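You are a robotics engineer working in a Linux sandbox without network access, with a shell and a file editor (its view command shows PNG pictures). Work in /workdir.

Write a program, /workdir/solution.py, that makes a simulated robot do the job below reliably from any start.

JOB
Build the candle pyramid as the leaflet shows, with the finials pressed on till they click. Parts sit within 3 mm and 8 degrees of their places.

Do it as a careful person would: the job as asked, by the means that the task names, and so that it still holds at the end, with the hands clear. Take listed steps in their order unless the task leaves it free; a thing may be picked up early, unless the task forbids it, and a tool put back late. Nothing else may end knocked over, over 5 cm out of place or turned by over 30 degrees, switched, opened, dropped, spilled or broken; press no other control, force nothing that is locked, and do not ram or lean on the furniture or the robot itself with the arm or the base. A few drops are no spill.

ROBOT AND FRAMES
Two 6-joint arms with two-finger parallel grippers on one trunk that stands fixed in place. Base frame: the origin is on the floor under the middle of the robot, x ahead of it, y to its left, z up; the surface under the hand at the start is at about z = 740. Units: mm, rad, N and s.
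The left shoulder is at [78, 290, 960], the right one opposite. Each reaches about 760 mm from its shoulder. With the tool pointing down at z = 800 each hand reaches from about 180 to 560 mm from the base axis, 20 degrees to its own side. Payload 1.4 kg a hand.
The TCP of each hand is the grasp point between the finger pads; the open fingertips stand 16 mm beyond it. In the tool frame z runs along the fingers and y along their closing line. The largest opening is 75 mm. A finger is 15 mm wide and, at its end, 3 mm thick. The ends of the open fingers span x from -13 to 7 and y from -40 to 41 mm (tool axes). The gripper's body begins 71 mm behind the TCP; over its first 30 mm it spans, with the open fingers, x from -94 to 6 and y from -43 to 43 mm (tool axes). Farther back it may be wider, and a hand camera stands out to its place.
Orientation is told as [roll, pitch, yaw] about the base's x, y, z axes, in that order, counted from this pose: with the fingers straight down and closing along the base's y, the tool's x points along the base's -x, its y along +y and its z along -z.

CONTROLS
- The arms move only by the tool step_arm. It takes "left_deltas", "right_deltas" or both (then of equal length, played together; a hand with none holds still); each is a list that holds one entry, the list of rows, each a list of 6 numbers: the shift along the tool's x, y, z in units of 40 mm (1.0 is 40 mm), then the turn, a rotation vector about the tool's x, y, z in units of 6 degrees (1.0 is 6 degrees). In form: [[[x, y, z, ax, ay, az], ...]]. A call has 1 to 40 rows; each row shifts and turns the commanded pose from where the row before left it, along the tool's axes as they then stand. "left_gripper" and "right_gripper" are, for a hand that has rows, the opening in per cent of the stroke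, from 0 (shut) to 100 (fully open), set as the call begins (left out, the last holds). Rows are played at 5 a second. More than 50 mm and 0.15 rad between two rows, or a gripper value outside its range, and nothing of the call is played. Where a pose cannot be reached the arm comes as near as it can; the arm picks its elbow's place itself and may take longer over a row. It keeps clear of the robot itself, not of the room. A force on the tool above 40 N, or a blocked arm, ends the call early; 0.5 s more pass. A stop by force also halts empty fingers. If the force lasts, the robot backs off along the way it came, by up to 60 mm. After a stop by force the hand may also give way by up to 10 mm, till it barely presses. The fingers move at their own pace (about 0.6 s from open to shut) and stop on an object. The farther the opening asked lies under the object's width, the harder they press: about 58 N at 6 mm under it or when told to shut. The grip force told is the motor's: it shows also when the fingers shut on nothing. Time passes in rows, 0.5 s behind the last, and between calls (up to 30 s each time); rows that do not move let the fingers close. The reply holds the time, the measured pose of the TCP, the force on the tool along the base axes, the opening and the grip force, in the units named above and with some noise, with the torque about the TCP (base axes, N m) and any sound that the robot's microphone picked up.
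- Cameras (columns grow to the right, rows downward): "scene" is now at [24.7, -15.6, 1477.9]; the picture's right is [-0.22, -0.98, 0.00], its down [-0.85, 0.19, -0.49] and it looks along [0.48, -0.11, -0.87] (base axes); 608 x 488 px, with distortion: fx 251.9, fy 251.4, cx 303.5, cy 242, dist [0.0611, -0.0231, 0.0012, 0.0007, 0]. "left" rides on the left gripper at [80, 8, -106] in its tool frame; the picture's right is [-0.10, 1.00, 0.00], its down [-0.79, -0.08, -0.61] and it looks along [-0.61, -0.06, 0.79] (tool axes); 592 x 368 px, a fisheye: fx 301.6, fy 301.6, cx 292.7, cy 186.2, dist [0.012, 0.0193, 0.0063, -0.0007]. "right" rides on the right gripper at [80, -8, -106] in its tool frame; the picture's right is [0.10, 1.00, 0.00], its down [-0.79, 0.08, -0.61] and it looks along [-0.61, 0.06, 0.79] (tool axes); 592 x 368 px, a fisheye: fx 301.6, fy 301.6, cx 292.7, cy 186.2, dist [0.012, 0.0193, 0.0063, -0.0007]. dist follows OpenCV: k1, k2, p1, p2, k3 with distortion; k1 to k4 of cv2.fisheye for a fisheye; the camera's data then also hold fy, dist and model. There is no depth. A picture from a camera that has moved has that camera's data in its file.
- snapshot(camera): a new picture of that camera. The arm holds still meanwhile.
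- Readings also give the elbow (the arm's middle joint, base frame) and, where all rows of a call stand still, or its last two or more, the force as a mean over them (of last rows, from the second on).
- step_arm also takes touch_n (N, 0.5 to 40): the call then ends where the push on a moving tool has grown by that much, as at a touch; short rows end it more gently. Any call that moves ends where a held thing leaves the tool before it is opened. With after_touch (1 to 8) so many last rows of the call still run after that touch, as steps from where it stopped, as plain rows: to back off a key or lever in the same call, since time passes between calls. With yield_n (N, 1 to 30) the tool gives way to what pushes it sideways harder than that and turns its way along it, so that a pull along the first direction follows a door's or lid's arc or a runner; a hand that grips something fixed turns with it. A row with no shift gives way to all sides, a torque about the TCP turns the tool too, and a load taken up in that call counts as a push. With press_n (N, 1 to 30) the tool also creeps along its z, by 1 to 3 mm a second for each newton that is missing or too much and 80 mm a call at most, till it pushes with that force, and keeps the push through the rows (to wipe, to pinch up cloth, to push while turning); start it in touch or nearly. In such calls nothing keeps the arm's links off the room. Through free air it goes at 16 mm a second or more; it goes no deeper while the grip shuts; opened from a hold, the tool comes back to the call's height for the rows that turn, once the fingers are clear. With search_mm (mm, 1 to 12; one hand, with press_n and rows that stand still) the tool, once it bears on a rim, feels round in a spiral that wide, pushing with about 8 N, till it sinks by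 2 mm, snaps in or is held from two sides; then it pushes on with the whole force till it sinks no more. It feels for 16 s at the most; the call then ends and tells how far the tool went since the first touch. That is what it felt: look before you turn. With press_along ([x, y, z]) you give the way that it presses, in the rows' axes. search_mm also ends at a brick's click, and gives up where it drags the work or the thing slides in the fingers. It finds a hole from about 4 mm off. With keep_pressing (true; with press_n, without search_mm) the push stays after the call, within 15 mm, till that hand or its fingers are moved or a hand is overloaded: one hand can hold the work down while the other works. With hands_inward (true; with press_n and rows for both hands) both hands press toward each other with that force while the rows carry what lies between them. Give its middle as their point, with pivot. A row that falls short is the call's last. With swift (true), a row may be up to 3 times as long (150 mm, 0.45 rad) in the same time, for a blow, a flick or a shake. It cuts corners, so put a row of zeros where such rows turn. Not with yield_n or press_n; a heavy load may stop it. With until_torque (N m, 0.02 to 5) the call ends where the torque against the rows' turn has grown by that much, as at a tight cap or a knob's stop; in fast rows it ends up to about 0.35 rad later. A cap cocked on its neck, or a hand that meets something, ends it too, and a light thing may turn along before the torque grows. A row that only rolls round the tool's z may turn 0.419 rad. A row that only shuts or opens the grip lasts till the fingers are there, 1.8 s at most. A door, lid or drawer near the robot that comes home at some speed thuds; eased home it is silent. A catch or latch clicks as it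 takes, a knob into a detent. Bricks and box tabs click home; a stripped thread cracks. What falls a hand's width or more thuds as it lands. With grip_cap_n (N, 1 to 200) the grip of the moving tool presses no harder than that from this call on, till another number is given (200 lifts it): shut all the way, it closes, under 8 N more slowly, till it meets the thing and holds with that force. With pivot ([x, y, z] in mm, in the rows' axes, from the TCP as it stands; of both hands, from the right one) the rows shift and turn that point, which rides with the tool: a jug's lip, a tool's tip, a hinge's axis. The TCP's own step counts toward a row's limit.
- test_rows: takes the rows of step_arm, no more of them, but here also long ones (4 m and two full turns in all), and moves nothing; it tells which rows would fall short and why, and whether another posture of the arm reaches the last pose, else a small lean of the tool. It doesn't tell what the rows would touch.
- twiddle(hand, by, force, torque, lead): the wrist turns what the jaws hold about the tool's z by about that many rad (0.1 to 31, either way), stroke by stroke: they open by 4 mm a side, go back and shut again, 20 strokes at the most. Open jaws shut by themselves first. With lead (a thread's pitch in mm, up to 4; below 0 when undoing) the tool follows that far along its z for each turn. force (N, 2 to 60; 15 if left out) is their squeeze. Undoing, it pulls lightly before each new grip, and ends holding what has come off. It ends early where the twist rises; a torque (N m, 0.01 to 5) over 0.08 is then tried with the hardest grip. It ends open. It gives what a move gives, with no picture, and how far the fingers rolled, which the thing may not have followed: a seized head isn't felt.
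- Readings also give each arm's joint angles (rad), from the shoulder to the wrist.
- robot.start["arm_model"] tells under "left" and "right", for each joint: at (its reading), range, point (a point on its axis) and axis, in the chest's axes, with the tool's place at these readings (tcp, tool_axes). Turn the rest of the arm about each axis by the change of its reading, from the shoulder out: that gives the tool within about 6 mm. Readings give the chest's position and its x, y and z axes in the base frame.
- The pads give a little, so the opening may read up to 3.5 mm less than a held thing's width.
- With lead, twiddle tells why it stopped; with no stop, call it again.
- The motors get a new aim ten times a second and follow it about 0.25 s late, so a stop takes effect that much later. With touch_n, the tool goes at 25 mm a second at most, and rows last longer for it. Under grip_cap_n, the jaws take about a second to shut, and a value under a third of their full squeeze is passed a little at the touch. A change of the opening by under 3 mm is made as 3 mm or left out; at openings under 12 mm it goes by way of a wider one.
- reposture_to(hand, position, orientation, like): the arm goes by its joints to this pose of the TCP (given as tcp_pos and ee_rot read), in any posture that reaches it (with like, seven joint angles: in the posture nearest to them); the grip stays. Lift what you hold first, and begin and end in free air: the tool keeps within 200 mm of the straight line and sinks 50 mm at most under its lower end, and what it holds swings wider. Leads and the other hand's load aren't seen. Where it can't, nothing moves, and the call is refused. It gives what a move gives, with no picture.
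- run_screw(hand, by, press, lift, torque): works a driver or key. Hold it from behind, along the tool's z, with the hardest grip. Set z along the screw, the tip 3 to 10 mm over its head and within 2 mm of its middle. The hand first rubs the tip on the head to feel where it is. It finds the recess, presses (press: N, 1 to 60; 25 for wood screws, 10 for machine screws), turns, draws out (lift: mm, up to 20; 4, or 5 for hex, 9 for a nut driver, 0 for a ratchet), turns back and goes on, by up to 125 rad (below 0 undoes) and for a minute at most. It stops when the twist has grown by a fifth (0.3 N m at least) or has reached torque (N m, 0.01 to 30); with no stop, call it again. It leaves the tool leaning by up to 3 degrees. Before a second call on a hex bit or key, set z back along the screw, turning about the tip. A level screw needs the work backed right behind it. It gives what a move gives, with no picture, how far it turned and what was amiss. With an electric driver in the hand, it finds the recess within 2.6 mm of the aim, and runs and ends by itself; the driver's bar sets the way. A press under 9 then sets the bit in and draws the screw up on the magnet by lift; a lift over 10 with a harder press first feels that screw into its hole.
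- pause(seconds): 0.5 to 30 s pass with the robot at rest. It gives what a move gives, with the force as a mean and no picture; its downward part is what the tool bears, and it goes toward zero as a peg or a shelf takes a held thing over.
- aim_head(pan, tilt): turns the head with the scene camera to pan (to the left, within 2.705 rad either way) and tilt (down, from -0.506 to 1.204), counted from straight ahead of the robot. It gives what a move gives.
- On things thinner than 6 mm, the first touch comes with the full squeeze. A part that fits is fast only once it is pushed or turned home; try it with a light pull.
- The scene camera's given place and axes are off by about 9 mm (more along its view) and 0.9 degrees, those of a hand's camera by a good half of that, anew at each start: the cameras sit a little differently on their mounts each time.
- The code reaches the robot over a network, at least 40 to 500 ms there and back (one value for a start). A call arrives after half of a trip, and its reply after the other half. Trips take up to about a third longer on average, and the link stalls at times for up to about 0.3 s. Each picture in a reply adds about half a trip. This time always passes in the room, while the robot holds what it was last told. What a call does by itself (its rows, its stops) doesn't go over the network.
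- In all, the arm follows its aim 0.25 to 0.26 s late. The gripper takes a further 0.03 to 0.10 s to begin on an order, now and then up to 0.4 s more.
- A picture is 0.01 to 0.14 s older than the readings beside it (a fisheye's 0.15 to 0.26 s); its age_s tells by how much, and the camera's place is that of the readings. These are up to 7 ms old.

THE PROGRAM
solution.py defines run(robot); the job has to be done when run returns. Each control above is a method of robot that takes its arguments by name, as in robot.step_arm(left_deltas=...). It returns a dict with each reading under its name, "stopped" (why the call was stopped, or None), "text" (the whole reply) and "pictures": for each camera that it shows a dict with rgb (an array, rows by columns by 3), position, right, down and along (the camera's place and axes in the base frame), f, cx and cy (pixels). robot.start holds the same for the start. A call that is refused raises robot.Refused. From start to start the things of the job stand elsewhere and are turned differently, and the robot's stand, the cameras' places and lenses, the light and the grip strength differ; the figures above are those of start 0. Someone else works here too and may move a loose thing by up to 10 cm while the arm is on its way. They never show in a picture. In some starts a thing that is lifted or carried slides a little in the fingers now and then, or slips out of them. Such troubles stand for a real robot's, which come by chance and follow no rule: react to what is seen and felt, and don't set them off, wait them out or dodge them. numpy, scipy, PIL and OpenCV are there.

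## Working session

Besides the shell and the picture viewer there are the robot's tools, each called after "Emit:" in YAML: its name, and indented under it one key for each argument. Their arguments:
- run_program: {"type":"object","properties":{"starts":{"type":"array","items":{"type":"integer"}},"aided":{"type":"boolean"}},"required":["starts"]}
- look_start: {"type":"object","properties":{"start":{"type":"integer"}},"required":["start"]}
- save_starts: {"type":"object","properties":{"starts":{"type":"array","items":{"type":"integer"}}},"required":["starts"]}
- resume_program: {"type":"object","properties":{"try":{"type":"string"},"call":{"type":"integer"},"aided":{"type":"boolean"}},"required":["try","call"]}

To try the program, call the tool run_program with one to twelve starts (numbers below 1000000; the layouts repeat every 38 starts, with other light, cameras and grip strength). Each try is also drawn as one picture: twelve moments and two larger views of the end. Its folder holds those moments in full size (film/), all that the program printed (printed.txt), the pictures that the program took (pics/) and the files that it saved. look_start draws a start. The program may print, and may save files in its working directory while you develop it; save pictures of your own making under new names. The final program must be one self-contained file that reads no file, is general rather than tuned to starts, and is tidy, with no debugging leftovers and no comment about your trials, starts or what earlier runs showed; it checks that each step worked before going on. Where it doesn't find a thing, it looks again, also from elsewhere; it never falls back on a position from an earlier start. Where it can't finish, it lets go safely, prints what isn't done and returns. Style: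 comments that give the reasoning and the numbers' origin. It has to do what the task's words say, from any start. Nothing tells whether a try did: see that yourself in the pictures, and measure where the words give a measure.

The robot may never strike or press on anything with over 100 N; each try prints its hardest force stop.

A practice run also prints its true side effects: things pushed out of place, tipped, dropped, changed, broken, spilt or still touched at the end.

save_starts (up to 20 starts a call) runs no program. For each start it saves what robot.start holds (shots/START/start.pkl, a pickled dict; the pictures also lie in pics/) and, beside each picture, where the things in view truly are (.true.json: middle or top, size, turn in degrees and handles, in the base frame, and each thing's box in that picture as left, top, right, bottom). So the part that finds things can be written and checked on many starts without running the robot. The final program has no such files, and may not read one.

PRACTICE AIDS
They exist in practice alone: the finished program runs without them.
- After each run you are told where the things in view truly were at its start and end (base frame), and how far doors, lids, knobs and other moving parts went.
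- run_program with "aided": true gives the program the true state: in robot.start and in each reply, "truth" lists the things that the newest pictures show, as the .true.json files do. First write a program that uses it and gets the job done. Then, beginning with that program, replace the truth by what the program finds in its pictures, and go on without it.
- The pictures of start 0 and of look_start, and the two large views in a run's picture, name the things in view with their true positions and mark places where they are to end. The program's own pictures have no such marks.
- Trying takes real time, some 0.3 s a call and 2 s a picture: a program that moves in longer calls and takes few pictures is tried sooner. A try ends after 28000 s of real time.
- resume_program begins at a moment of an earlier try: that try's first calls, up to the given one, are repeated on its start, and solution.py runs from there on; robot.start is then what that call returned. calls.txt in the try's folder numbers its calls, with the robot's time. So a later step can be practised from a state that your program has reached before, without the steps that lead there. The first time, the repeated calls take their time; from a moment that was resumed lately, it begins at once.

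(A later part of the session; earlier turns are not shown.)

```bash
cd /workdir && cat src/p8_job.py
```

```text
# ---------------------------------------------------------------- the job

# The leaflet's steps after the base: the part, what carries it, where on that its foot goes, and the mouths.
STEPS = [(TURNTABLE, BASE, [23.2 * UP], [7.8]),
         (TREE, TURNTABLE, TREE_HOLES - 7.4 * UP, [7.2]),
         (PILLAR, BASE, PILLAR_HOLES - 12 * UP, [12]),
         (CANDLE, BASE, CUPS, [10.5]),
         (CROWN, BASE, [130 * UP], [17]),
         (FINIAL, PILLAR, [131 * UP], [8]),
         (SHAFT, CROWN, [-100 * UP], [125, 20]),
         (WHEEL, SHAFT, [148.6 * UP], [13.4])]
TIGHT = CANDLE, FINIAL
REGRASP = 5.0       # the cost of setting a part down and taking it anew
AWKWARD = 7.0       # a grasp that costs more is worth avoiding
HOPELESS = 25.0     # what it counts to have no grasp at all
SURE_REACH = 630.0  # from an arm's root, to a part that lies on the bench


def seats_on(things, step):
    shape, carrier, feet, mouths = step
    seats = [Seat(shape, thing, frame(foot), mouths) for thing in things if thing.shape is carrier for foot in feet]
    return sorted(seats, key=lambda seat: -seat.place[0])   # far ones first, while the way to them is free


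def pyramid_on(base, steps):
    """The base with the seats of all parts that these steps put on it."""
    things = [base]
    for step in steps:
        things += seats_on(things, step)
    return things


def is_tippy(thing):
    return thing.shape in (TREE, PILLAR, SHAFT) and not tilt_of(thing.pose)


def carried(things, way):
    return [Thing(thing.shape, way @ thing.pose, FIXED) for thing in things]


def swept(parts, base, way):
    """The parts that the base would brush on that move."""
    centres = np.linspace(base.place, moved(way, base.place), 5)[:, :2]
    gaps = [cKDTree(moved(part.pose, part.shape.skin)[:, :2]).query(centres)[0] - BASE.radius for part in parts]
    return [part for part, gap in zip(parts, gaps) if gap.min() < min(gap[0] - 0.5, 11)]


class Builder(Handler):
    site = np.zeros(3)  # where the base was last found to stand well
    ready_for = None    # the number of the step that the bench was last made ready for

    def build(self):
        if not self.things:  #DEV-
            self.get_to_know()
            checkpoint(self, "survey")  #DEV
        for _ in range(40):     # twice the number of parts, since some may have to be set again
            if not self.persist():
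                return
        raise Trouble("parts keep coming off")

    def advance(self, thorough):
        """Sets the next part in the leaflet's order and tells whether there was one. If not, the hands go clear."""
        for number, step in enumerate(STEPS):
            if self.open_seats(step):
                if any(arm.held and arm.held.shape is not step[0] for arm in self.arms):
                    self.deliver(self.places_aside())
                if thorough and not any(arm.held for arm in self.arms):
                    self.prepare(number)
                for _ in range(8 if thorough and step[0] is PILLAR else 0):
                    if not any(self.rake_in(finial, self.open_seats(step)[0]) for finial in self.loose(FINIAL)):
                        break
                self.fill(self.open_seats(step)[0])
                checkpoint(self, step[0].name)  #DEV
                return True
        self.back_off(True)
        return False

    def prepare(self, number):
        if np.linalg.norm(self.one(BASE).place - self.site) > 15:
            self.set_base(number)
        elif number != self.ready_for:
            self.clear_behind(number)
        self.site = self.one(BASE).place
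        if number != self.ready_for and STEPS[number][0] is PILLAR:
            self.square_turntable()
        self.ready_for = number

    def get_to_know(self):
        """Surveys the bench, and looks again from elsewhere while that fails or a part is missing."""
        for pan in (0, 0.25, -0.25):
            try:
                self.survey(pan)
                break
            except Trouble as trouble:
                print(f"Trouble: {trouble}.")
        else:
            raise Trouble("the kit cannot be made out")
        for _ in range(2):
            if any(len(self.all(shape)) < count for shape, count in COUNTS.items() if shape is not LEAFLET):
                self.take_stock()

    def persist(self):
        """Advances by one part, and after trouble tries anew. The last tries leave out what only prepares."""
        for attempt in range(9):
            try:
                return self.advance(attempt < 5)
            except Trouble as trouble:
                print(f"Trouble: {trouble}.")
                note("TROUBLE", trouble); trouble_hook(self)  #DEV
                self.recover(isinstance(trouble, Changed), attempt % 3 == 2)
        raise Trouble("too many tries have failed")

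    def recover(self, changed, afresh):
        """Backs off, and takes stock if the bench has changed. To begin afresh, it also empties the hands."""
        for arm in self.arms:
            if not arm.is_parked():
                self.mishaps.append(arm.pose)
                arm.doubt += np.diag([0.004, 0.004]) ** 2   # a contact may have taught it wrong leads
        for attempt in range(4):
            try:
                self.back_off(afresh and attempt < 2)
            except Trouble as trouble:
                print(f"Trouble: {trouble}.")
                note("TROUBLE2", trouble)  #DEV
                changed = True
            if all(arm.is_parked() for arm in self.arms):
                return self.take_stock() if changed or afresh else None
        raise Trouble("an arm cannot get clear")

    def back_off(self, emptied):
        for arm in sorted(self.arms, key=lambda arm: (arm.held is not None, -arm.opening)):
            if arm.held and arm.held.clicked:
                seats = [seat for step in STEPS if step[0] is arm.held.shape for seat in seats_on(self.things, step)]
                self.finish([arm], min(seats, key=lambda seat: np.linalg.norm(seat.offset(arm.held))))
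            if arm.held and emptied and self.best_place(self.places_aside())[0] < np.inf:
                self.deliver(self.places_aside())
            self.park(arm)

    def places_aside(self):
        """Where the held part can be put down: as it would rest, or failing that, however it sits in the fingers."""
        part, relief = self.arms[0].held or self.arms[1].held, self.relief()
        stations = self.stations_for(part.shape, relief)
        for station in stations:
            station.rest = REGRASP * is_tippy(station)
        for spot, heading, lean in itertools.product(self.free_spots(relief, part.shape.reach + 10), (-45, 0, 45), (0, 30)):
            rotation = attitude(heading * DEG, lean * DEG)
            depth = -(np.r_[FINGER_POINTS, moved(part.local, part.shape.skin)] @ rotation[2]).min()
            stations.append(Seat(part.shape, None, frame(spot + (depth + 2) * UP, rotation) @ part.local))
            stations[-1].rest = HOPELESS
        return stations

    def open_seats(self, step):
        self.one(step[1])
        return [seat for seat in seats_on(self.things, step)
                if not any(part.parent is seat.parent and seat.has(part, 5) for part in self.all(seat.shape))]

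    def loose(self, shape):
        return [part for part in self.all(shape) if part.parent is None]

    def pick_cost(self, part, relief):
        return Holds(self.arms, part, relief).costs.min()

    def set_base(self, number):
        """Slides and turns the base by one of its cups, if need be, so that all seats and all parts can be got at."""
        base = self.one(BASE)
        group = [base] + [thing for thing in self.things if base in thing.chain()[1:]]
        for _ in range(7):  # the cup turns a little in the grip, and parts may have to be moved in between
            parts = [part for shape in (FINIAL, TREE, TURNTABLE, CROWN, WHEEL) for part in self.loose(shape)]
            move = self.plan_base(group, parts, number)
            blocking = swept(parts, base, move[0]) if move else []
            if blocking:
                self.move_aside(blocking[0], *carried([base], move[0]))
                continue
            if move:
                self.drag(group, *move)
            if not (self.clear_behind(number) or move):
                return

    def plan_base(self, group, parts, number):
        """The best move for the base, if any is worth while. The parts can be taken out of its way."""
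        base, small = group[0], sorted((part for part in parts if part.shape.is_small), key=lambda part: -part.middle[0])
        now = {part: self.pick_cost(part, self.relief([part])) for part in parts}
        at_best = {part: np.clip(self.pick_cost(part, self.relief([*group, part])), AWKWARD, 3 * HOPELESS) for part in small}

        def cost(way, limit):
            there, gone = Thing(BASE, way @ base.pose, FIXED), swept(parts, base, way)
            total = sum(2 * REGRASP + now[part] for part in gone)
            for part in small:
                if total < limit and part not in gone and np.linalg.norm(part.middle - there.middle) < 250:
                    then = self.pick_cost(part, self.relief([*group, *gone, part], [there]))
                    total += np.clip(then, at_best[part], 3 * HOPELESS) - at_best[part]
            return total + self.hardest_seat(there, number, limit - total)

        shifts = [np.zeros(3)] + [length * level(way * DEG) for length in (20, 40, 60, 85, 115) for way in range(90, 271, 30)]
        cups = [Thing(CUP, frame(cup), FIXED, base) for cup in CUPS]
        return self.plan_slide(group, cups, shifts, range(-42, 43, 14), cost, parts)

    def shift_rack(self, part):
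        """Makes room for a part by sliding the long rack, by less than what would count as out of place."""
        for rack in self.all(LONG_RACK):
            riders = [shaft for shaft in self.loose(SHAFT) if stands_in(shaft, rack)]
            home, group = self.homes.setdefault(rack, rack.place), [rack, *riders, *self.all(SLEEVE)]
            shifts = [home - rack.place + length * level(way * DEG) for length in (25, 40) for way in range(0, 360, 45)]
            bars = [Thing(BAR, frame([0, y, 0], turn_z(90 * DEG)), FIXED, rack) for y in (-30, 0, 30)]
            move = self.plan_slide(group, bars, shifts, [0],
                                   lambda way, limit: self.pick_cost(part, self.relief([part, *group], carried(group, way))))
            if move:
                self.drag(group, *move)

    def square_turntable(self):
        """Turns the turntable back by one of its trees, since setting them may have spun it."""
        turntable, trees = self.one(TURNTABLE), self.all(TREE)
        for _ in range(3):
            spin = -wrapped(bearing(turntable.local[:3, 0]), 90 * DEG) / DEG
            note("SPIN", spin)  #DEV
            move = abs(spin) > 3 and self.plan_slide([turntable, *trees], trees, [np.zeros(3)], [spin],
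                                                     lambda way, limit: HOPELESS * np.allclose(way, np.eye(4)))
            if not move:
                return
            self.drag([turntable, *trees], *move)

    def plan_slide(self, group, handles, shifts, spins, cost, movable=()):
        """The move of a thing, with what stands in it, that lowers the cost most for the least effort, if one does."""
        thing, fixed, others, whole = group[0], self.relief([*group, *movable]), self.relief(group), self.relief()
        holds = [Holds(self.arms, handle, whole, picking=False) for handle in handles]
        tools, openings = np.reshape([each.tools for each in holds], (-1, 4, 4)), np.ravel([each.openings for each in holds])
        moves = [(1 + np.linalg.norm(shift) / 70 + (spin / 35) ** 2, shift, spin * DEG) for shift in shifts for spin in spins]
        least, best = cost(np.eye(4), np.inf), None
        for effort, shift, spin in sorted(moves, key=lambda move: move[0]):
            shares = np.linspace(0, 1, 5)
            ways = frame(thing.place + shares[:, None] * shift, turn_z(shares * spin)) @ frame(-thing.place)
            gaps = fixed.gaps(moved(ways @ thing.pose, thing.shape.skin), below=-1.0)
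            if effort + 1.5 > least or gaps.min() < min(gaps[0], 11):
                continue
            total = effort + cost(ways[-1], least - effort)
            if total < least:
                drags = np.stack([each.costs for each in holds], 1).reshape(2, -1)
                for (arm, each), way in itertools.product(zip(self.arms, drags), ways[2::2]):
                    each[each < np.inf] += pose_costs(arm, way @ tools[each < np.inf], others, openings.max())
                if drags.min() < np.inf:
                    which, grasp = np.unravel_index(drags.argmin(), drags.shape)
                    least, best = total, (ways[-1], self.arms[which], tools[grasp], openings[grasp])
                    note("  base move", thing.shape.name, shift, spin / DEG, total - effort, drags.min())  #DEV
        return best

    def drag(self, group, way, arm, tool, opening):
        thing, slack = group[0], group[0].slack
        self.grasp(arm, thing, tool, opening, opening - PICK_ROOM)
        try:
            arm.glide(way @ arm.pose, 5.0, learn=False)
        finally:
            for each in group:
                if each.parent not in group:
                    each.hang(each.parent, way @ each.pose, each.slack)
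            self.release(arm)
        thing.slack = slack * [4, 4, 1, 1, 1, 3]
        self.see([arm], thing)
        thing.slack = slack
        note("  base now", thing.place, bearing(thing.local[:3, 0]) / DEG)  #DEV

    def foresee(self, base, number, without=(), besides=()):
        """The relief as it will be when the step of that number begins."""
        used = [BASE] + [step[0] for step in STEPS[:number]]
        return self.relief([*without, *(thing for thing in self.things if thing.shape in used or thing.foot is not None)],
                           [*besides, *pyramid_on(base, STEPS[:number])])

    def hardest_seat(self, base, now, limit):
        """The cost of the hardest seat from this step on, on a base in that place, or any cost over the limit."""
        worst = 0.0
        for number in (3, 5, 1, 2, 6, 7):   # the likeliest to be hard come first
            if number >= now and worst < min(limit, HOPELESS):
                relief = self.foresee(base, number)
                for seat in seats_on(pyramid_on(base, STEPS[:number]), STEPS[number]):
                    if worst < min(limit, HOPELESS):
                        worst = max(worst, seat.find_holds(self.arms, relief).costs.min())
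        return min(worst, HOPELESS)

    def clear_behind(self, now):
        """Brings parts of later steps out from where the growing pyramid would shut them in; tells whether there were any."""
        base, cleared = self.one(BASE), False
        for number, step in list(enumerate(STEPS))[now + 1:]:
            for part in self.loose(step[0]):
                cost = self.pick_cost(part, self.foresee(base, number + 1, self.all(step[0])))
                if cost > AWKWARD and self.pick_cost(part, self.relief([part])) < cost - REGRASP:
                    self.move_aside(part, base)
                    cleared = True
        return cleared

    def move_aside(self, part, base):
        """Puts the part where it can be got at when its turn comes, with the pyramid growing on that base."""
        number = [step[0] for step in STEPS].index(part.shape)
        seat = seats_on(pyramid_on(base, STEPS[:number]), STEPS[number])[-1]
        seat.find_holds(self.arms, self.foresee(base, number))
        stations = self.stations(seat, self.relief([part], pyramid_on(base, STEPS[:number + 1])))
        note("CLEAR", part.shape.name, part.middle.round())  #DEV
        self.lift(self.fetch(*self.best_pick([part], stations)[1:]))
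        self.deliver(stations)

    def rake_in(self, finial, seat):
        """Draws a finial nearer that lies beyond the fingers' reach, and tells whether it has.

        The rake is the foot of a pillar, which then stays in the hand for the next stroke, or for that seat.
        """
        strokes, relief = self.strokes_for(finial), self.relief([finial])
        if strokes and not any(arm.held for arm in self.arms):
            seat.find_holds(self.arms, relief)
            detour = np.min([start.find_holds(self.arms, relief).least + start.rest for start, _ in strokes], 0)
            cost, *pick = self.best_pick(self.loose(PILLAR), [seat], detour)
            note("RAKE pick", cost, detour.min())  #DEV
            if cost < np.inf:
                self.lift(self.fetch(*pick))
        choices = []
        for arm, (start, way) in itertools.product([arm for arm in self.arms if arm.held], strokes):
            tools = start.pose @ SPINS @ inverse(arm.held.local)
            costs = np.max([pose_costs(arm, shifted(tools, share * way), relief, arm.opening, start.lift) for share in (0, 0.5, 1)], 0)
            costs += start.rest + self.unease(tools)
            if costs.min() < np.inf:
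                choices.append((costs.min(), arm, Seat(PILLAR, finial, start.local @ SPINS[costs.argmin()]), way))
        if choices:
            _, arm, start, way = min(choices, key=lambda choice: choice[0])
            note("RAKE", finial.middle, finial.pose[:3, 2], "way", way, "pillar", start.pose[:3, 2], "cost", _, start.rest)  #DEV
            self.place(arm, start)
            arm.glide(shifted(start.tool(arm.held, -2), way), 4.0, learn=False)
            self.things.remove(finial)
            self.back_off(False)
            self.take_stock()
            checkpoint(self, "rake")  #DEV
        return bool(choices)

    def strokes_for(self, finial):
        """For a finial that needs them, pairs of a pillar's place behind it and the way to draw it from there."""
        if any(np.hypot(*(finial.middle - arm.calibration.root)[:2]) < SURE_REACH for arm in self.arms):
            return []
        now, later = self.relief([finial]), self.foresee(self.one(BASE), 6, self.all(FINIAL))
        if self.pick_cost(finial, later) < 2 * AWKWARD:
            return []
        spot, strokes = np.r_[finial.middle[:2], TABLE], []
        for direction in level(np.arange(100, 261, 20) * DEG):
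            # It turns as it is pushed, so a goal is the better the more of its turns can be picked up there.
            cost = min([HOPELESS] + [length / 25 + np.mean([
                min(self.pick_cost(Thing(FINIAL, frame(spot + length * direction, turn_z(spin * DEG)) @ FINIAL.rests()[1], FIXED), later), HOPELESS)
                for spin in (0, 45, 90, 135)]) for length in (45, 90, 135) if now.gaps(spot + np.outer(range(20, length, 5), direction)) >= 15])
            for arm, slant in itertools.product(self.arms, (5, 20, 35)) if cost < HOPELESS else ():
                pose = frame(spot - (FINIAL.reach + 11) * direction + 8 * UP, turn_z(bearing(spot - arm.calibration.root)) @ turn_y(-slant * DEG))
                if now.gaps(moved(shifted(pose, np.outer(range(0, 61, 10), direction)), PILLAR.skin)).min() >= 6:
                    strokes.append((Seat(PILLAR, finial, inverse(finial.pose) @ pose), 60 * direction))
                    strokes[-1][0].rest = cost + slant / 15
        return strokes

    def fill(self, seat):
        """Brings a part to the seat, by way of places on the bench if no one grasp will do."""
        for _ in range(5):
            relief, places = self.relief(), [seat]
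            stuck = [part for part in self.loose(seat.shape) if seat.has(part, 30)]
            seat.find_holds(self.arms, self.relief(stuck))
            if stuck and seat.shape in TIGHT and np.hypot(*seat.offset(stuck[0])[:2]) < 4 and tilt_of(stuck[0].pose) < 12 * DEG:
                # It has found its way in. Lifting a finial from here could pull its pillar out.
                if self.finish([self.fetch(*self.best_pick(stuck, places)[1:])], seat):
                    return
                continue
            if not any(arm.held for arm in self.arms):
                parts = stuck or self.loose(seat.shape)
                if parts and all(self.pick_cost(part, self.relief([part])) > 2 * AWKWARD for part in parts):
                    self.shift_rack(parts[0])
                    relief = self.relief()
                cost, *pick = self.best_pick(parts, places)
                if cost > seat.holds.costs.min() + REGRASP + 4:
                    places += self.stations(seat, relief)
                    cost, *pick = self.best_pick(parts, places)
                note("FETCH", seat.shape.name, "for", seat.place, "cost", cost)  #DEV
                self.lift(self.fetch(*pick))
            if len(places) == 1 and self.best_place(places)[0] > seat.holds.costs.min() + 3 * REGRASP:
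                places += self.stations(seat, relief)
            if self.deliver(places):
                return
        raise Trouble(f"the {seat.shape.name} does not come to sit")

    def stations(self, seat, relief):
        """Free places on the bench, each with the cost of getting a part from there to the seat."""
        stations = self.stations_for(seat.shape, relief)
        for station in stations:
            station.find_holds(self.arms, relief)
        for _ in range(3):
            onward = np.min([place.holds.least + place.rest for place in [seat] + stations], 0)
            for station in stations:
                station.rest = REGRASP * (1 + 3 * is_tippy(station)) + (station.holds.costs + onward).min()
        return stations

    def stations_for(self, shape, relief):
        turns = turn_z(np.arange(0, 360, 45) * DEG)
        stations = [Seat(shape, None, frame(spot, spin) @ rest) for rest in shape.rests()
                    for spot in self.free_spots(relief, min(shape.reach, np.inf if tilt_of(rest) else shape.radius + 20) + 10)
                    for spin in (turns if tilt_of(rest) else turns[:1])]
        if shape is TREE:
            # A hand that has taken a lying tree meets the bench before the tree is upright. But a
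            # candle cup takes the tree's foot at a slant, and there it can be taken anew.
            stations += [Seat(TREE, self.one(BASE), frame(cup + 10 * UP, spin @ turn_y(20 * DEG)) @ frame(-5 * UP))
                         for cup in CUPS for spin in turns]
        return stations

    def free_spots(self, relief, radius):
        """The roomiest spots within easy reach of the left arm, of the right one and of both."""
        heights = relief.layers[0][tuple(np.moveaxis(GRID[..., :2] - relief.CORNER, -1, 0).astype(int))]
        bench = ndimage.binary_fill_holes(ndimage.binary_closing(self.bare, iterations=3))
        room, headroom = (GRID_STEP * ndimage.distance_transform_edt(free) for free in (bench & (heights == 0), heights < 60))
        stretch = [(np.abs(np.linalg.norm((GRID - arm.calibration.root)[..., :2], axis=2) - 390) - 40).clip(0) for arm in self.arms]
        merits, spots = np.where(room > radius, room.clip(None, radius + 35) + 0.3 * headroom.clip(None, 160), -np.inf), []
        for penalty in [np.maximum(*stretch), *stretch] * 2:
            if merits.max() > -np.inf:
                spots.append(GRID.reshape(-1, 3)[np.argmax(merits - 0.5 * penalty)])
                merits[np.linalg.norm(GRID - spots[-1], axis=2) < 80] = -np.inf
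        return spots

    def best_pick(self, parts, places, detour=0.0):
        """The cheapest way to take one of the parts to one of the places."""
        picks = [(np.inf, None, None, None)]
        onward = detour + np.min([place.holds.least + place.rest for place in places] or [np.inf], 0)
        for part in parts:
            holds = Holds(self.arms, part, self.relief([part]))
            costs = holds.costs + onward + self.unease(holds.tools)
            picks.append((costs.min(), part, holds, np.unravel_index(costs.argmin(), costs.shape)))
        return min(picks, key=lambda pick: pick[0])

    def fetch(self, part, holds, choice):
        if part is None:
            raise Trouble("no part for this step can be got at")
        arm = self.arms[choice[0]]
        note("  pick", part.middle, "tilt %.0f" % (tilt_of(part.pose) / DEG), arm.name, holds.costs[choice], holds.tools[choice[1:]][:3, 2])  #DEV
        self.grasp(arm, part, holds.tools[choice[1:]], holds.openings[choice[1:]], GRASPS[part.shape].widths[choice[1]])
        self.take(arm, part, GRASPS[part.shape].crossings[choice[1]])
        return arm

    def best_place(self, places):
        """The cheapest of the places for the part as it sits in the hand, with the spin to give it there."""
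        arm, relief, choices = self.arms[self.arms[0].held is None], self.relief(), [(np.inf, None, None, None)]
        for place in places:
            spins = SPINS[::9] if GRASPS[place.shape].keyed else SPINS
            tools = place.pose @ spins @ inverse(arm.held.local)
            costs = np.minimum(*(pose_costs(arm, tools, relief, arm.opening + 2 + RELEASE_ROOM, place.lift, reserve)
                                 + 4 * (1 - reserve) for reserve in (0, 1)))
            costs += place.rest + self.unease(tools) + 25 * tools[:, 2, 1] ** 2
            choices.append((costs.min(), arm, place, spins[costs.argmin()]))
        return min(choices, key=lambda choice: choice[0])

    def deliver(self, places):
        """Puts the held part down in the best of the places; tells whether it now sits in the pyramid."""
        cost, arm, seat, spin = self.best_place(places)
        if np.isinf(cost):
            raise Trouble("there is no place for the part as it is held")
        note("  deliver", "SEAT" if seat.mouths else "station", seat.middle, cost - seat.rest, (seat.pose @ spin @ inverse(arm.held.local))[:3, 2])  #DEV
        seat = Seat(seat.shape, seat.parent, seat.local @ spin, seat.mouths)
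        return self.finish(self.place(arm, seat), seat)

    def finish(self, arms, seat):
        """Presses the held part home if it is a tight one, lets go of it and looks whether it sits."""
        arm, part = arms[0], arms[0].held
        home = not seat.mouths or part.shape not in TIGHT or part.clicked or self.press(arm, seat)
        part.hang(None, seat.pose, sigmas(1, 2.5, 1.5, 1) if seat.mouths else sigmas(2.5, 2, 10, 1) if seat.parent else STANDING)
        if part.clicked:
            seat.keep(part)
        self.release(arm)
        if seat.parent:
            self.see(arms, part, self.landmarks(seat))
            note("RESULT", part.middle - seat.middle, tilt_of(part.pose) / DEG)  #DEV
            if seat.mouths and seat.has(part, 2.5 if home else 1.2):
                seat.keep(part)
            if self.fallen():
                raise Changed("a part of the pyramid does not show")
        self.park(self.other(arm))
        return part.parent is not None
```

```bash
cd /workdir && cat src/p7_hands.py
```

```text
# ---------------------------------------------------------------- handling

# A held part's slack in the tool's axes. The pads leave it least along and about their own plane.
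GRIPPED = np.array([1.0, 0.3, 1.0, 0.5 * DEG, 1.5 * DEG, 0.5 * DEG])
GLIMPSE = 0.05  # the least share of a thing that is worth fitting
AIM = 0.65  # how well a part is lined up before it goes down; the chamfers catch nearly twice that


class Seat(Thing):
    """A place for a part. Its mouths are the heights over it at which the part has to find a hole or a pin."""

    def __init__(self, shape, parent, local, mouths=()):
        super().__init__(shape, local, FIXED, parent)
        self.mouths, self.lift = mouths, max(mouths, default=0) + 22
        self.holds, self.rest = None, 0.0 if mouths else np.inf     # the grasps here, the cost of the way on

    def find_holds(self, arms, relief):
        self.holds = Holds(arms, self, relief, RELEASE_ROOM if self.mouths else PICK_ROOM, max(self.lift, HOVER), False)
        return self.holds

    def tool(self, part, height):
        """The tool's pose that has the held part so high over the seat."""
        return shifted(self.pose @ inverse(part.local), height * UP)

    def offset(self, part):
        return part.place - self.place

    def has(self, part, within):
        # No part can be too low, nor can the shaft be aside in its two holes, so that is mostly the look's error.
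        x, y, z = part.middle - self.middle
        aside = np.hypot(x, y) * (0.35 if self.shape is SHAFT and within < 10 else 1)
        return np.hypot(aside, max(z, -0.4 * z)) < within and tilt_of(part.pose) < 2 * within * DEG

    def keep(self, part):
        """Counts the part as built in here."""
        part.hang(self.parent, part.pose, SEATED)
        part.foot = self.local[:3, 3]
        part.reseat()


def stands_in(part, rack):
    return part.shape is SHAFT and rack.shape.distance(moved(inverse(rack.pose), part.place[None]))[0] < 1


class Handler(Bench):
    """Looks at parts, picks them up and puts them into their seats."""

    def other(self, arm):
        return self.arms[arm is self.arms[0]]

    def relief(self, without=(), besides=()):
        things = [thing for thing in self.things if thing not in without and thing.parent not in self.arms]
        return Relief([*things, *besides], self.clutter)

    def unease(self, tools):
        """A cost for tool poses within some 30 degrees of one that had trouble, so that a new try differs."""
        return sum(4 * (np.linalg.norm((tools - pose)[..., 3], axis=-1) < 70)
                   * np.exp(-((tools - pose)[..., :3] ** 2).sum((-1, -2)) / 0.6) for pose in self.mishaps)

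    def way(self, arm, goal):
        """The way up, across and down to a set of joint angles, and how near it comes to the other arm."""
        way = over_the_top(arm, goal, self.relief())
        return way, distance_between(arm, np.vstack(way), self.other(arm))

    def travel(self, arm, goal, opening=None):
        (up, across, down), distance = self.way(arm, goal)
        if distance < 12 and distance < distance_between(arm, arm.angles, self.other(arm)) - 3:
            raise Trouble("the arms are in each other's way")
        if len(up) > 1:
            arm.follow(up[1:])
        arm.drop_trim()
        arm.sweep(down[0], opening)
        if len(down) > 1:
            arm.settle(arm.pose_at(down[0]), arm.place, 2.0)
            arm.follow(down[1:])
        self.check_hold(arm)

    def park(self, arm):
        """Parks the arm, after the other one if that has the freer way."""
        other = self.other(arm)
        if not arm.is_parked():
            distance = self.way(arm, arm.parked)[1]
            if distance < 30 and not other.is_parked() and self.way(other, other.parked)[1] > distance:
                self.travel(other, other.parked)
            self.travel(arm, arm.parked)

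    def check_hold(self, arm):
        if arm.held and arm.opening < arm.grip_width - 3:
            name, arm.held = arm.held.shape.name, None
            self.things = [thing for thing in self.things if thing.parent is not arm]
            raise Changed(f"the {name} has left the fingers")

    def look(self, arms, subjects, wary=False, earlier=()):
        """Measures the subjects, and the large things near them, in a new picture of each arm and in earlier ones.

        It gives the quality of each subject in each picture, or nan where it is hidden. A wary
        look also makes sure that those large things have not been moved.
        """
        views = self.views = [*(View(self.picture(arm.name), arm.mount, FIXED, arm) for arm in arms), *earlier]
        self.check_hold(arms[0])
        for arm, view in zip(arms, views):
            view.screen_with(arm.hand + arm.body() + self.other(arm).hand + [Thing(WRIST, self.other(arm).pose, FIXED)])
        near = sorted((thing for thing in self.large() if thing not in subjects),
                      key=lambda thing: np.linalg.norm(thing.middle - subjects[0].middle))
        pairs, held = [], arms[0].held
        for view in views:
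            shown = [thing for thing in near[:3] if visible(view, thing, self.things) > 0.3][:2]
            shown += [thing for thing in subjects if visible(view, thing, self.things) > GLIMPSE]
            pairs += [(view, thing) for thing in shown]
        slacks = {thing: thing.slack for subject in subjects for thing in subject.chain()
                  if thing in self.things and thing.foot is None}
        for doubt in (1, 3, 10):
            # A part may have slid in the fingers or on the bench, so a poor fit gets a wider search.
            for thing in self.things:
                thing.reseat()
            for thing, slack in slacks.items():
                thing.slack = slack * (doubt if thing is held else min(doubt, 3))
            fits = dict(zip(pairs, measure(pairs, self.things)))
            for thing, slack in slacks.items():
                thing.slack = slack
            qualities = np.array([[fits[view, thing].quality if (view, thing) in fits and fits[view, thing].count >= Fit.FEWEST
                                   else np.nan for view in views] for thing in subjects])
            if not (qualities < GOOD).any() or doubt > 1 and ((qualities[-1] > GOOD).any() or not held):
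                break
        seen(self, views, fits, subjects)  #DEV
        for arm in arms:
            arm.keep_trim()
        for (_, thing), fit in fits.items() if wary else ():
            if thing not in subjects and fit.share > 0.4 and fit.quality < 0.7 * GOOD:
                raise Changed(f"the {thing.shape.name} is not where it was seen")
        return qualities

    def see(self, arms, part, landmarks=(), earlier=()):
        """Measures a part against some landmarks. One at least has to show, and the first has to fit if it does."""
        qualities = self.look(arms, [*landmarks, self.whole(part)], earlier=earlier)
        good = (qualities > GOOD).any(1)
        if landmarks and not good[0] and (qualities[0] > 0).any():
            raise Changed("the pyramid is not as it was")
        if part is arms[0].held and not part.shape.is_small and (qualities[-1, 1:] < 0.6 * GOOD).any():
            self.find_swing(part)
            raise Trouble(f"the {part.shape.name} has swung in the fingers")
        if not good[-1] or landmarks and not good[:-1].any():
            raise Trouble(f"the {(landmarks[0] if good[-1] else part).shape.name} is not where it was expected")

    def find_swing(self, part):
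        """Finds how far a knock has swung a held part between the pads, which the hand's own camera hardly sees."""
        pads = part.parent.pose @ frame(10 * UP)
        poses = pads @ frame(rotation=turn_y(np.arange(-64, 65, 8) * DEG)) @ inverse(pads) @ part.pose
        for view in self.views:
            view.hang(None, view.pose, FIXED)
        trials = [double(part, sigmas(4, 3, 3, 3), pose) for pose in poses]
        qualities = [min(fit.quality for fit in measure([(view, trial) for view in self.views[::-1]], self.things))
                     for trial in trials]
        note("  swing", np.array(qualities))  #DEV
        if max(qualities) > GOOD:
            part.hang(part.parent, trials[np.argmax(qualities)].pose, GRIPPED)

    def see_over(self, arms, seat, mouth):
        """Measures the held part against its seat. That takes two directions, if need be both from the other hand."""
        self.see(arms, arms[0].held, self.landmarks(seat))
        if len(arms) > 1 and visible(self.views[0], self.landmarks(seat)[0], self.things) <= GLIMPSE:
            first = self.views[1]
            first.hang(None, first.pose, arms[1].slack)
            self.observe(arms[0], seat, seat.place + (mouth + 5) * UP, first.place)
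            self.see(arms, arms[0].held, self.landmarks(seat), [first])

    def landmarks(self, seat):
        """What shows where a seat is: the pyramid as a whole, then the parts that the new one has to meet."""
        mates = self.all({CROWN: PILLAR, FINIAL: CROWN, SHAFT: TURNTABLE}.get(seat.shape))
        return [self.whole(thing) for thing in dict.fromkeys([self.one(BASE), *mates, seat.parent])]

    def identify(self, arm, part):
        """Makes sure from close by that the part lies as it was thought to. Small ones are easily mistaken."""
        middle, axis = part.middle, part.pose[:3, 2]
        quality, pose = self.look([arm], [part], wary=True)[0, 0], part.pose
        if np.isnan(quality):
            return
        self.things.remove(part)
        if part.shape.is_small or quality < GOOD:
            trials = [self.try_pose(part.shape, guess, self.views, 1.0) for guess in guesses(part.shape, pose, part.shape.rests())]
            quality, pose = max([(quality + 0.05, pose)] + trials, key=lambda trial: trial[0])
        if quality < GOOD + 0.05:
            self.mirages.append(middle)
            raise Changed(f"the {part.shape.name} is not where it was seen")
        part.hang(part.parent, pose, part.slack)
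        self.things.append(part)
        if np.linalg.norm(part.middle - middle) > 8 or pose[:3, 2] @ axis < np.cos(15 * DEG):
            raise Trouble(f"the {part.shape.name} lies otherwise than it seemed")

    def grasp(self, arm, part, tool, opening, width):
        """Grips the part with the tool at that pose, as it is relative to the part."""
        offset, axis = shifted(tool, -part.middle), part.pose[:3, 2]
        self.park(self.other(arm))
        self.travel(arm, arm.angles_at(shifted(tool, HOVER * UP)), opening)
        if any(thing.parent is part for thing in self.things):
            self.see([arm], part)
        else:
            self.identify(arm, part)

        def goal(height):
            swing = wrapped(bearing(part.pose[:3, 2]) - bearing(axis)) * (axis[2] < 0.6)
            return frame(part.middle + height * UP, turn_z(swing)) @ offset

        arm.settle(goal(HOVER), arm.place, 2.0)
        arm.glide(goal(0.5))
        # In the shade between the fingers a dark part shows only faintly.
        if self.look([arm], [self.whole(part)])[0, 0] < 0.6 * GOOD:
            raise Trouble(f"the {part.shape.name} is not between the fingers")
        arm.settle(goal(0), arm.place, 1.2)
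        note("   at grasp", arm.place - goal(0)[:3, 3])  #DEV
        arm.grip(0)
        note("   opening", arm.opening, width, twist_of(inverse(arm.pose) @ part.pose)[:3])  #DEV
        if not width - 5.5 < arm.opening < width + 2:
            shut = arm.opening
            arm.grip(opening)
            raise Trouble(f"the fingers shut to {shut:.0f} mm on the {part.shape.name}")

    def take(self, arm, part, crossing):
        """Counts the gripped part as held. The pads have turned it straight about the point between them."""
        local = inverse(arm.pose) @ part.pose
        crossing, axis = moved(local, crossing), local[:3, 2]
        straight = unit(axis * ([0, 1, 0] if abs(axis[1]) > 0.75 else [1, 0, 1]))
        local = frame(crossing * [1, 0, 1], turn_between(axis, straight)) @ shifted(local, -crossing)
        part.hang(arm, arm.pose @ local, GRIPPED)
        arm.held, arm.grip_width = part, arm.opening

    def lift(self, arm):
        """Lifts the held part. The shaft can bind in its sleeve and take the rack along; then both are set down again."""
        part, start = arm.held, arm.angles
        sleeves = [Seat(SHAFT, rack, inverse(rack.pose) @ part.pose) for rack in self.all(LONG_RACK) if stands_in(part, rack)]
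        arm.glide(shifted(arm.pose, (56 if sleeves else 30) * UP), 6.0, learn=False)
        for sleeve in sleeves:
            self.look(self.observe(arm, sleeve, part.place), [part])
            if self.has_risen(sleeve.parent, part.pose @ inverse(sleeve.local)):
                arm.follow(between(arm.angles, start, 10), learn=False)
                part.hang(None, sleeve.pose, STANDING)
                self.release(arm)
                raise Changed("the rack has come along with the shaft")
        self.see([arm], part)

    def has_risen(self, rack, pose):
        """Whether the latest pictures show the rack rather near that pose in the air than where it stood."""
        trials = [double(rack, 3 * STANDING), double(rack, sigmas(5, 8, 4, 5), pose)]
        qualities = [max([GOOD] + [fit.quality for fit in measure([(view, trial) for view in self.views], self.things)])
                     for trial in trials]
        note("  rack", np.array(qualities), trials[0].place - rack.place, trials[1].place - rack.place)  #DEV
        return trials[np.argmax(qualities)].place[2] > TABLE + 8

    def observe(self, worker, seat, point, first=None):
        """Brings the other hand to where it best sees how far off a point is from a first eye, by default the worker's."""
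        arm, relief = self.other(worker), self.relief()
        angles = viewpoints(arm, point)
        angles = angles[body_gaps(arm, angles, hand_points(75)[::12]) > 40]
        angles = np.vstack([some[relief.gaps(arm_points(arm, some), below=22.0) >= 20] for some in np.array_split(angles, 8)])
        eyes = moved(arm.pose_at(angles), arm.mount[None, :3, 3])[:, 0]
        sight = unit(point - (moved(worker.pose, worker.mount[:3, 3]) if first is None else first))
        # The parts' long edges are upright, so a level angle between the two sights counts most.
        merits = np.linalg.norm(np.cross(unit(point - eyes), sight) * [0.5, 0.5, 1], axis=1)
        merits /= (np.linalg.norm(point - eyes, axis=1) + 100) * (1 + self.unease(arm.pose_at(angles)) / 4)
        axis = moved(inverse(arm.pose_at(angles)) @ worker.held.pose, np.outer((0.3, 0.6, 0.9), seat.shape.height * UP))
        for own, at in zip([*FINGERS, PALM], np.outer((-37.5, 37.5, 0), (0, 1, 0))):
            merits *= 1 - 0.7 * own.hides(axis.reshape(-1, 3) - at, arm.mount[:3, 3] - at, 0).reshape(-1, 3).mean(1)
        mates = self.all(PILLAR) if seat.shape is CROWN else [seat.parent]
        blocking = [thing for thing in self.things if thing not in (worker.held, *mates)]
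        blocking += worker.hand + [Thing(WRIST, worker.pose, FIXED)]
        near = [np.vstack([moved(thing.pose, thing.shape.skin) for thing in things]) for things in ([worker.held], mates)]
        near = [points[np.argsort(np.linalg.norm(points - point, axis=1))[:len(points) // 2:len(points) // 40]] for points in near]
        checked = np.zeros(len(merits), bool)
        while len(merits) and merits.max() > 0:
            best = merits.argmax()
            if checked[best]:
                way = np.vstack(over_the_top(arm, angles[best], relief))
                if distance_between(arm, way, worker) > 45:
                    note("   observer", eyes[best] - point, merits[best] * 300, len(merits), checked.sum())  #DEV
                    self.travel(arm, angles[best], 75)
                    return [worker, arm]
                merits[best] = 0
            elif distance_between(arm, angles[best], worker, seat.offset(worker.held)[2]) > 45:
                same = np.linalg.norm(eyes - eyes[best], axis=1) < 1
                merits[same] *= (unhidden(near[0], eyes[best], blocking + mates)
                                 * (0.2 + unhidden(near[1], eyes[best], blocking + [worker.held])) / 1.2)
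                checked |= same
            else:
                merits[best] = 0
        return [worker]

    def place(self, arm, seat):
        """Brings the held part into the seat, but for a last bit that it slides by itself. Gives the arms that watch."""
        part, arms = arm.held, [arm]
        # A shaft that was taken anew may still be through the crown.
        mouths = [mouth for mouth in seat.mouths if mouth < seat.offset(part)[2] + 20 or np.hypot(*seat.offset(part)[:2]) > 10]
        if len(mouths) == len(seat.mouths):
            self.travel(arm, arm.angles_at(seat.tool(part, seat.lift)))
            arm.settle(seat.tool(part, seat.lift), part.place, 2.0)
        if seat.parent:
            arms = self.observe(arm, seat, seat.place + (np.mean(mouths or 10) + 5) * UP)
            self.see(arms, part, self.landmarks(seat))
        else:
            self.look(arms, [part])
        if not mouths:
            arm.settle(seat.tool(part, seat.lift), part.place, 1.0)
            arm.glide(seat.tool(part, -2), 5.0, learn=False)
        for mouth in mouths:
            if not any(self.enter(arms, seat, mouth) for _ in range(4)):
                raise Trouble(f"the {part.shape.name} does not go in")
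        if seat.offset(part)[2] > 4.5 and part.shape not in (TREE, PILLAR, FINIAL, SHAFT):
            step = arm.nudge(seat.tool(part, 1), part.place, 1.0, 0, 1.5 * DEG)
            arm.follow(between(arm.angles, arm.angles + step, 4), learn=False)
            note("   lowered", seat.offset(part))  #DEV
        return arms

    def enter(self, arms, seat, mouth):
        """Lines the held part up over a mouth and dips it in. If it meets the rim, it is raised again."""
        arm, part = arms[0], arms[0].held
        if np.isinf(pose_costs(arm, seat.tool(part, 1)[None], self.relief(), arm.opening + 2, 0, 0)[0]):
            raise Trouble(f"the {part.shape.name} has slid in the fingers")
        # The crown meets four tenons at once and the shaft two holes, so these two have to be straighter.
        askew = (0.5 if part.shape in (CROWN, SHAFT) else 1.2) * DEG
        if seat.offset(part)[2] > mouth + 11:
            arm.settle(seat.tool(part, seat.offset(part)[2]), part.place, 2.0, askew=askew)
            arm.glide(seat.tool(part, mouth + 6), 6.0)
        # At its second mouth the shaft is led by the first, where nudges would mostly bind it.
        led = mouth < seat.mouths[0]
        for attempt in range(3 if led else 6):
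            arc = arm.rates(part.place)[:, 1]
            if attempt or not led:
                arm.settle(shifted(seat.tool(part, mouth), 5 * arc / arc[2]), part.place, (0.65 + led) * AIM, 2.5, askew)
            self.see_over(arms, seat, mouth)
            arc, over = arm.rates(part.place)[:, 1], seat.offset(part)[2] - mouth
            miss = np.hypot(*(seat.offset(part) - arc / arc[2] * over)[:2])
            tilt = turn_vector(part.pose[:3, :3] @ seat.pose[:3, :3].T) * [1, 1, part.shape is CROWN]
            note("   miss", (seat.offset(part) - arc / arc[2] * over)[:2], "h", over, tilt / DEG)  #DEV
            if miss > 15:
                raise Trouble(f"the {part.shape.name} has been pushed aside")
            if miss < (1 + led) * AIM and 0.5 < over < 9 and np.linalg.norm(tilt) < (1.5 + led) * askew:
                break
        if miss > 2.5 * (1 + led) * AIM or over > 12 or np.linalg.norm(tilt) > 3 * DEG:
            return False
        for _ in range(2):
            if seat.offset(part)[2] > mouth - 2:
                arm.dip(seat.offset(part)[2] - mouth + 4, part.place)
                note("   dipped", seat.offset(part) - mouth * UP)  #DEV
        self.look(arms, [*self.landmarks(seat), part])
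        note("   seen", seat.offset(part) - mouth * UP)  #DEV
        depth, aside = mouth - seat.offset(part)[2], np.hypot(*seat.offset(part)[:2])
        # The turntable tips under a tree before its peg is far in.
        deep = depth > 1.5 and aside < (min(1 + 0.4 * depth, 3) if part.shape is TREE else 3)
        caught = depth > 0.7 and aside < (2 if led or part.shape in (PILLAR, CANDLE) else 1) * AIM
        if (deep or caught) and (part.shape is not PILLAR or self.press(arm, seat)):
            return True
        arm.glide(shifted(arm.pose, (mouth + 7 - seat.offset(part)[2]) * UP), 4.0, learn=False)
        return False

    def press(self, arm, seat):
        """Presses the held part down ever harder, and tells whether that has worked.

        A finial has to click, a candle has to reach the bottom, and a pillar has to be so far in that it cannot topple.
        """
        part, home = arm.held, False
        for force in (3, 6, 9) if part.shape is PILLAR else range(4, 41, 4):
            try:
                arm.push(force, part.place, 2.0 * (force < 10 and part.shape is not FINIAL))
            except Stopped:
                break
            note("   push", force, seat.offset(part))  #DEV
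            height = seat.offset(part)[2] + Arm.GIVE * force
            home = {PILLAR: height < 7, CANDLE: force >= 12 and height < 1}.get(part.shape, part.clicked)
            if home:
                break
        arm.relax()
        return home or part.clicked

    def release(self, arm):
        arm.held = None
        arm.relax()
        arm.grip(arm.opening + 2 + RELEASE_ROOM)
        arm.follow(ascent(arm, arm.angles, self.relief(), 3)[1:])
```

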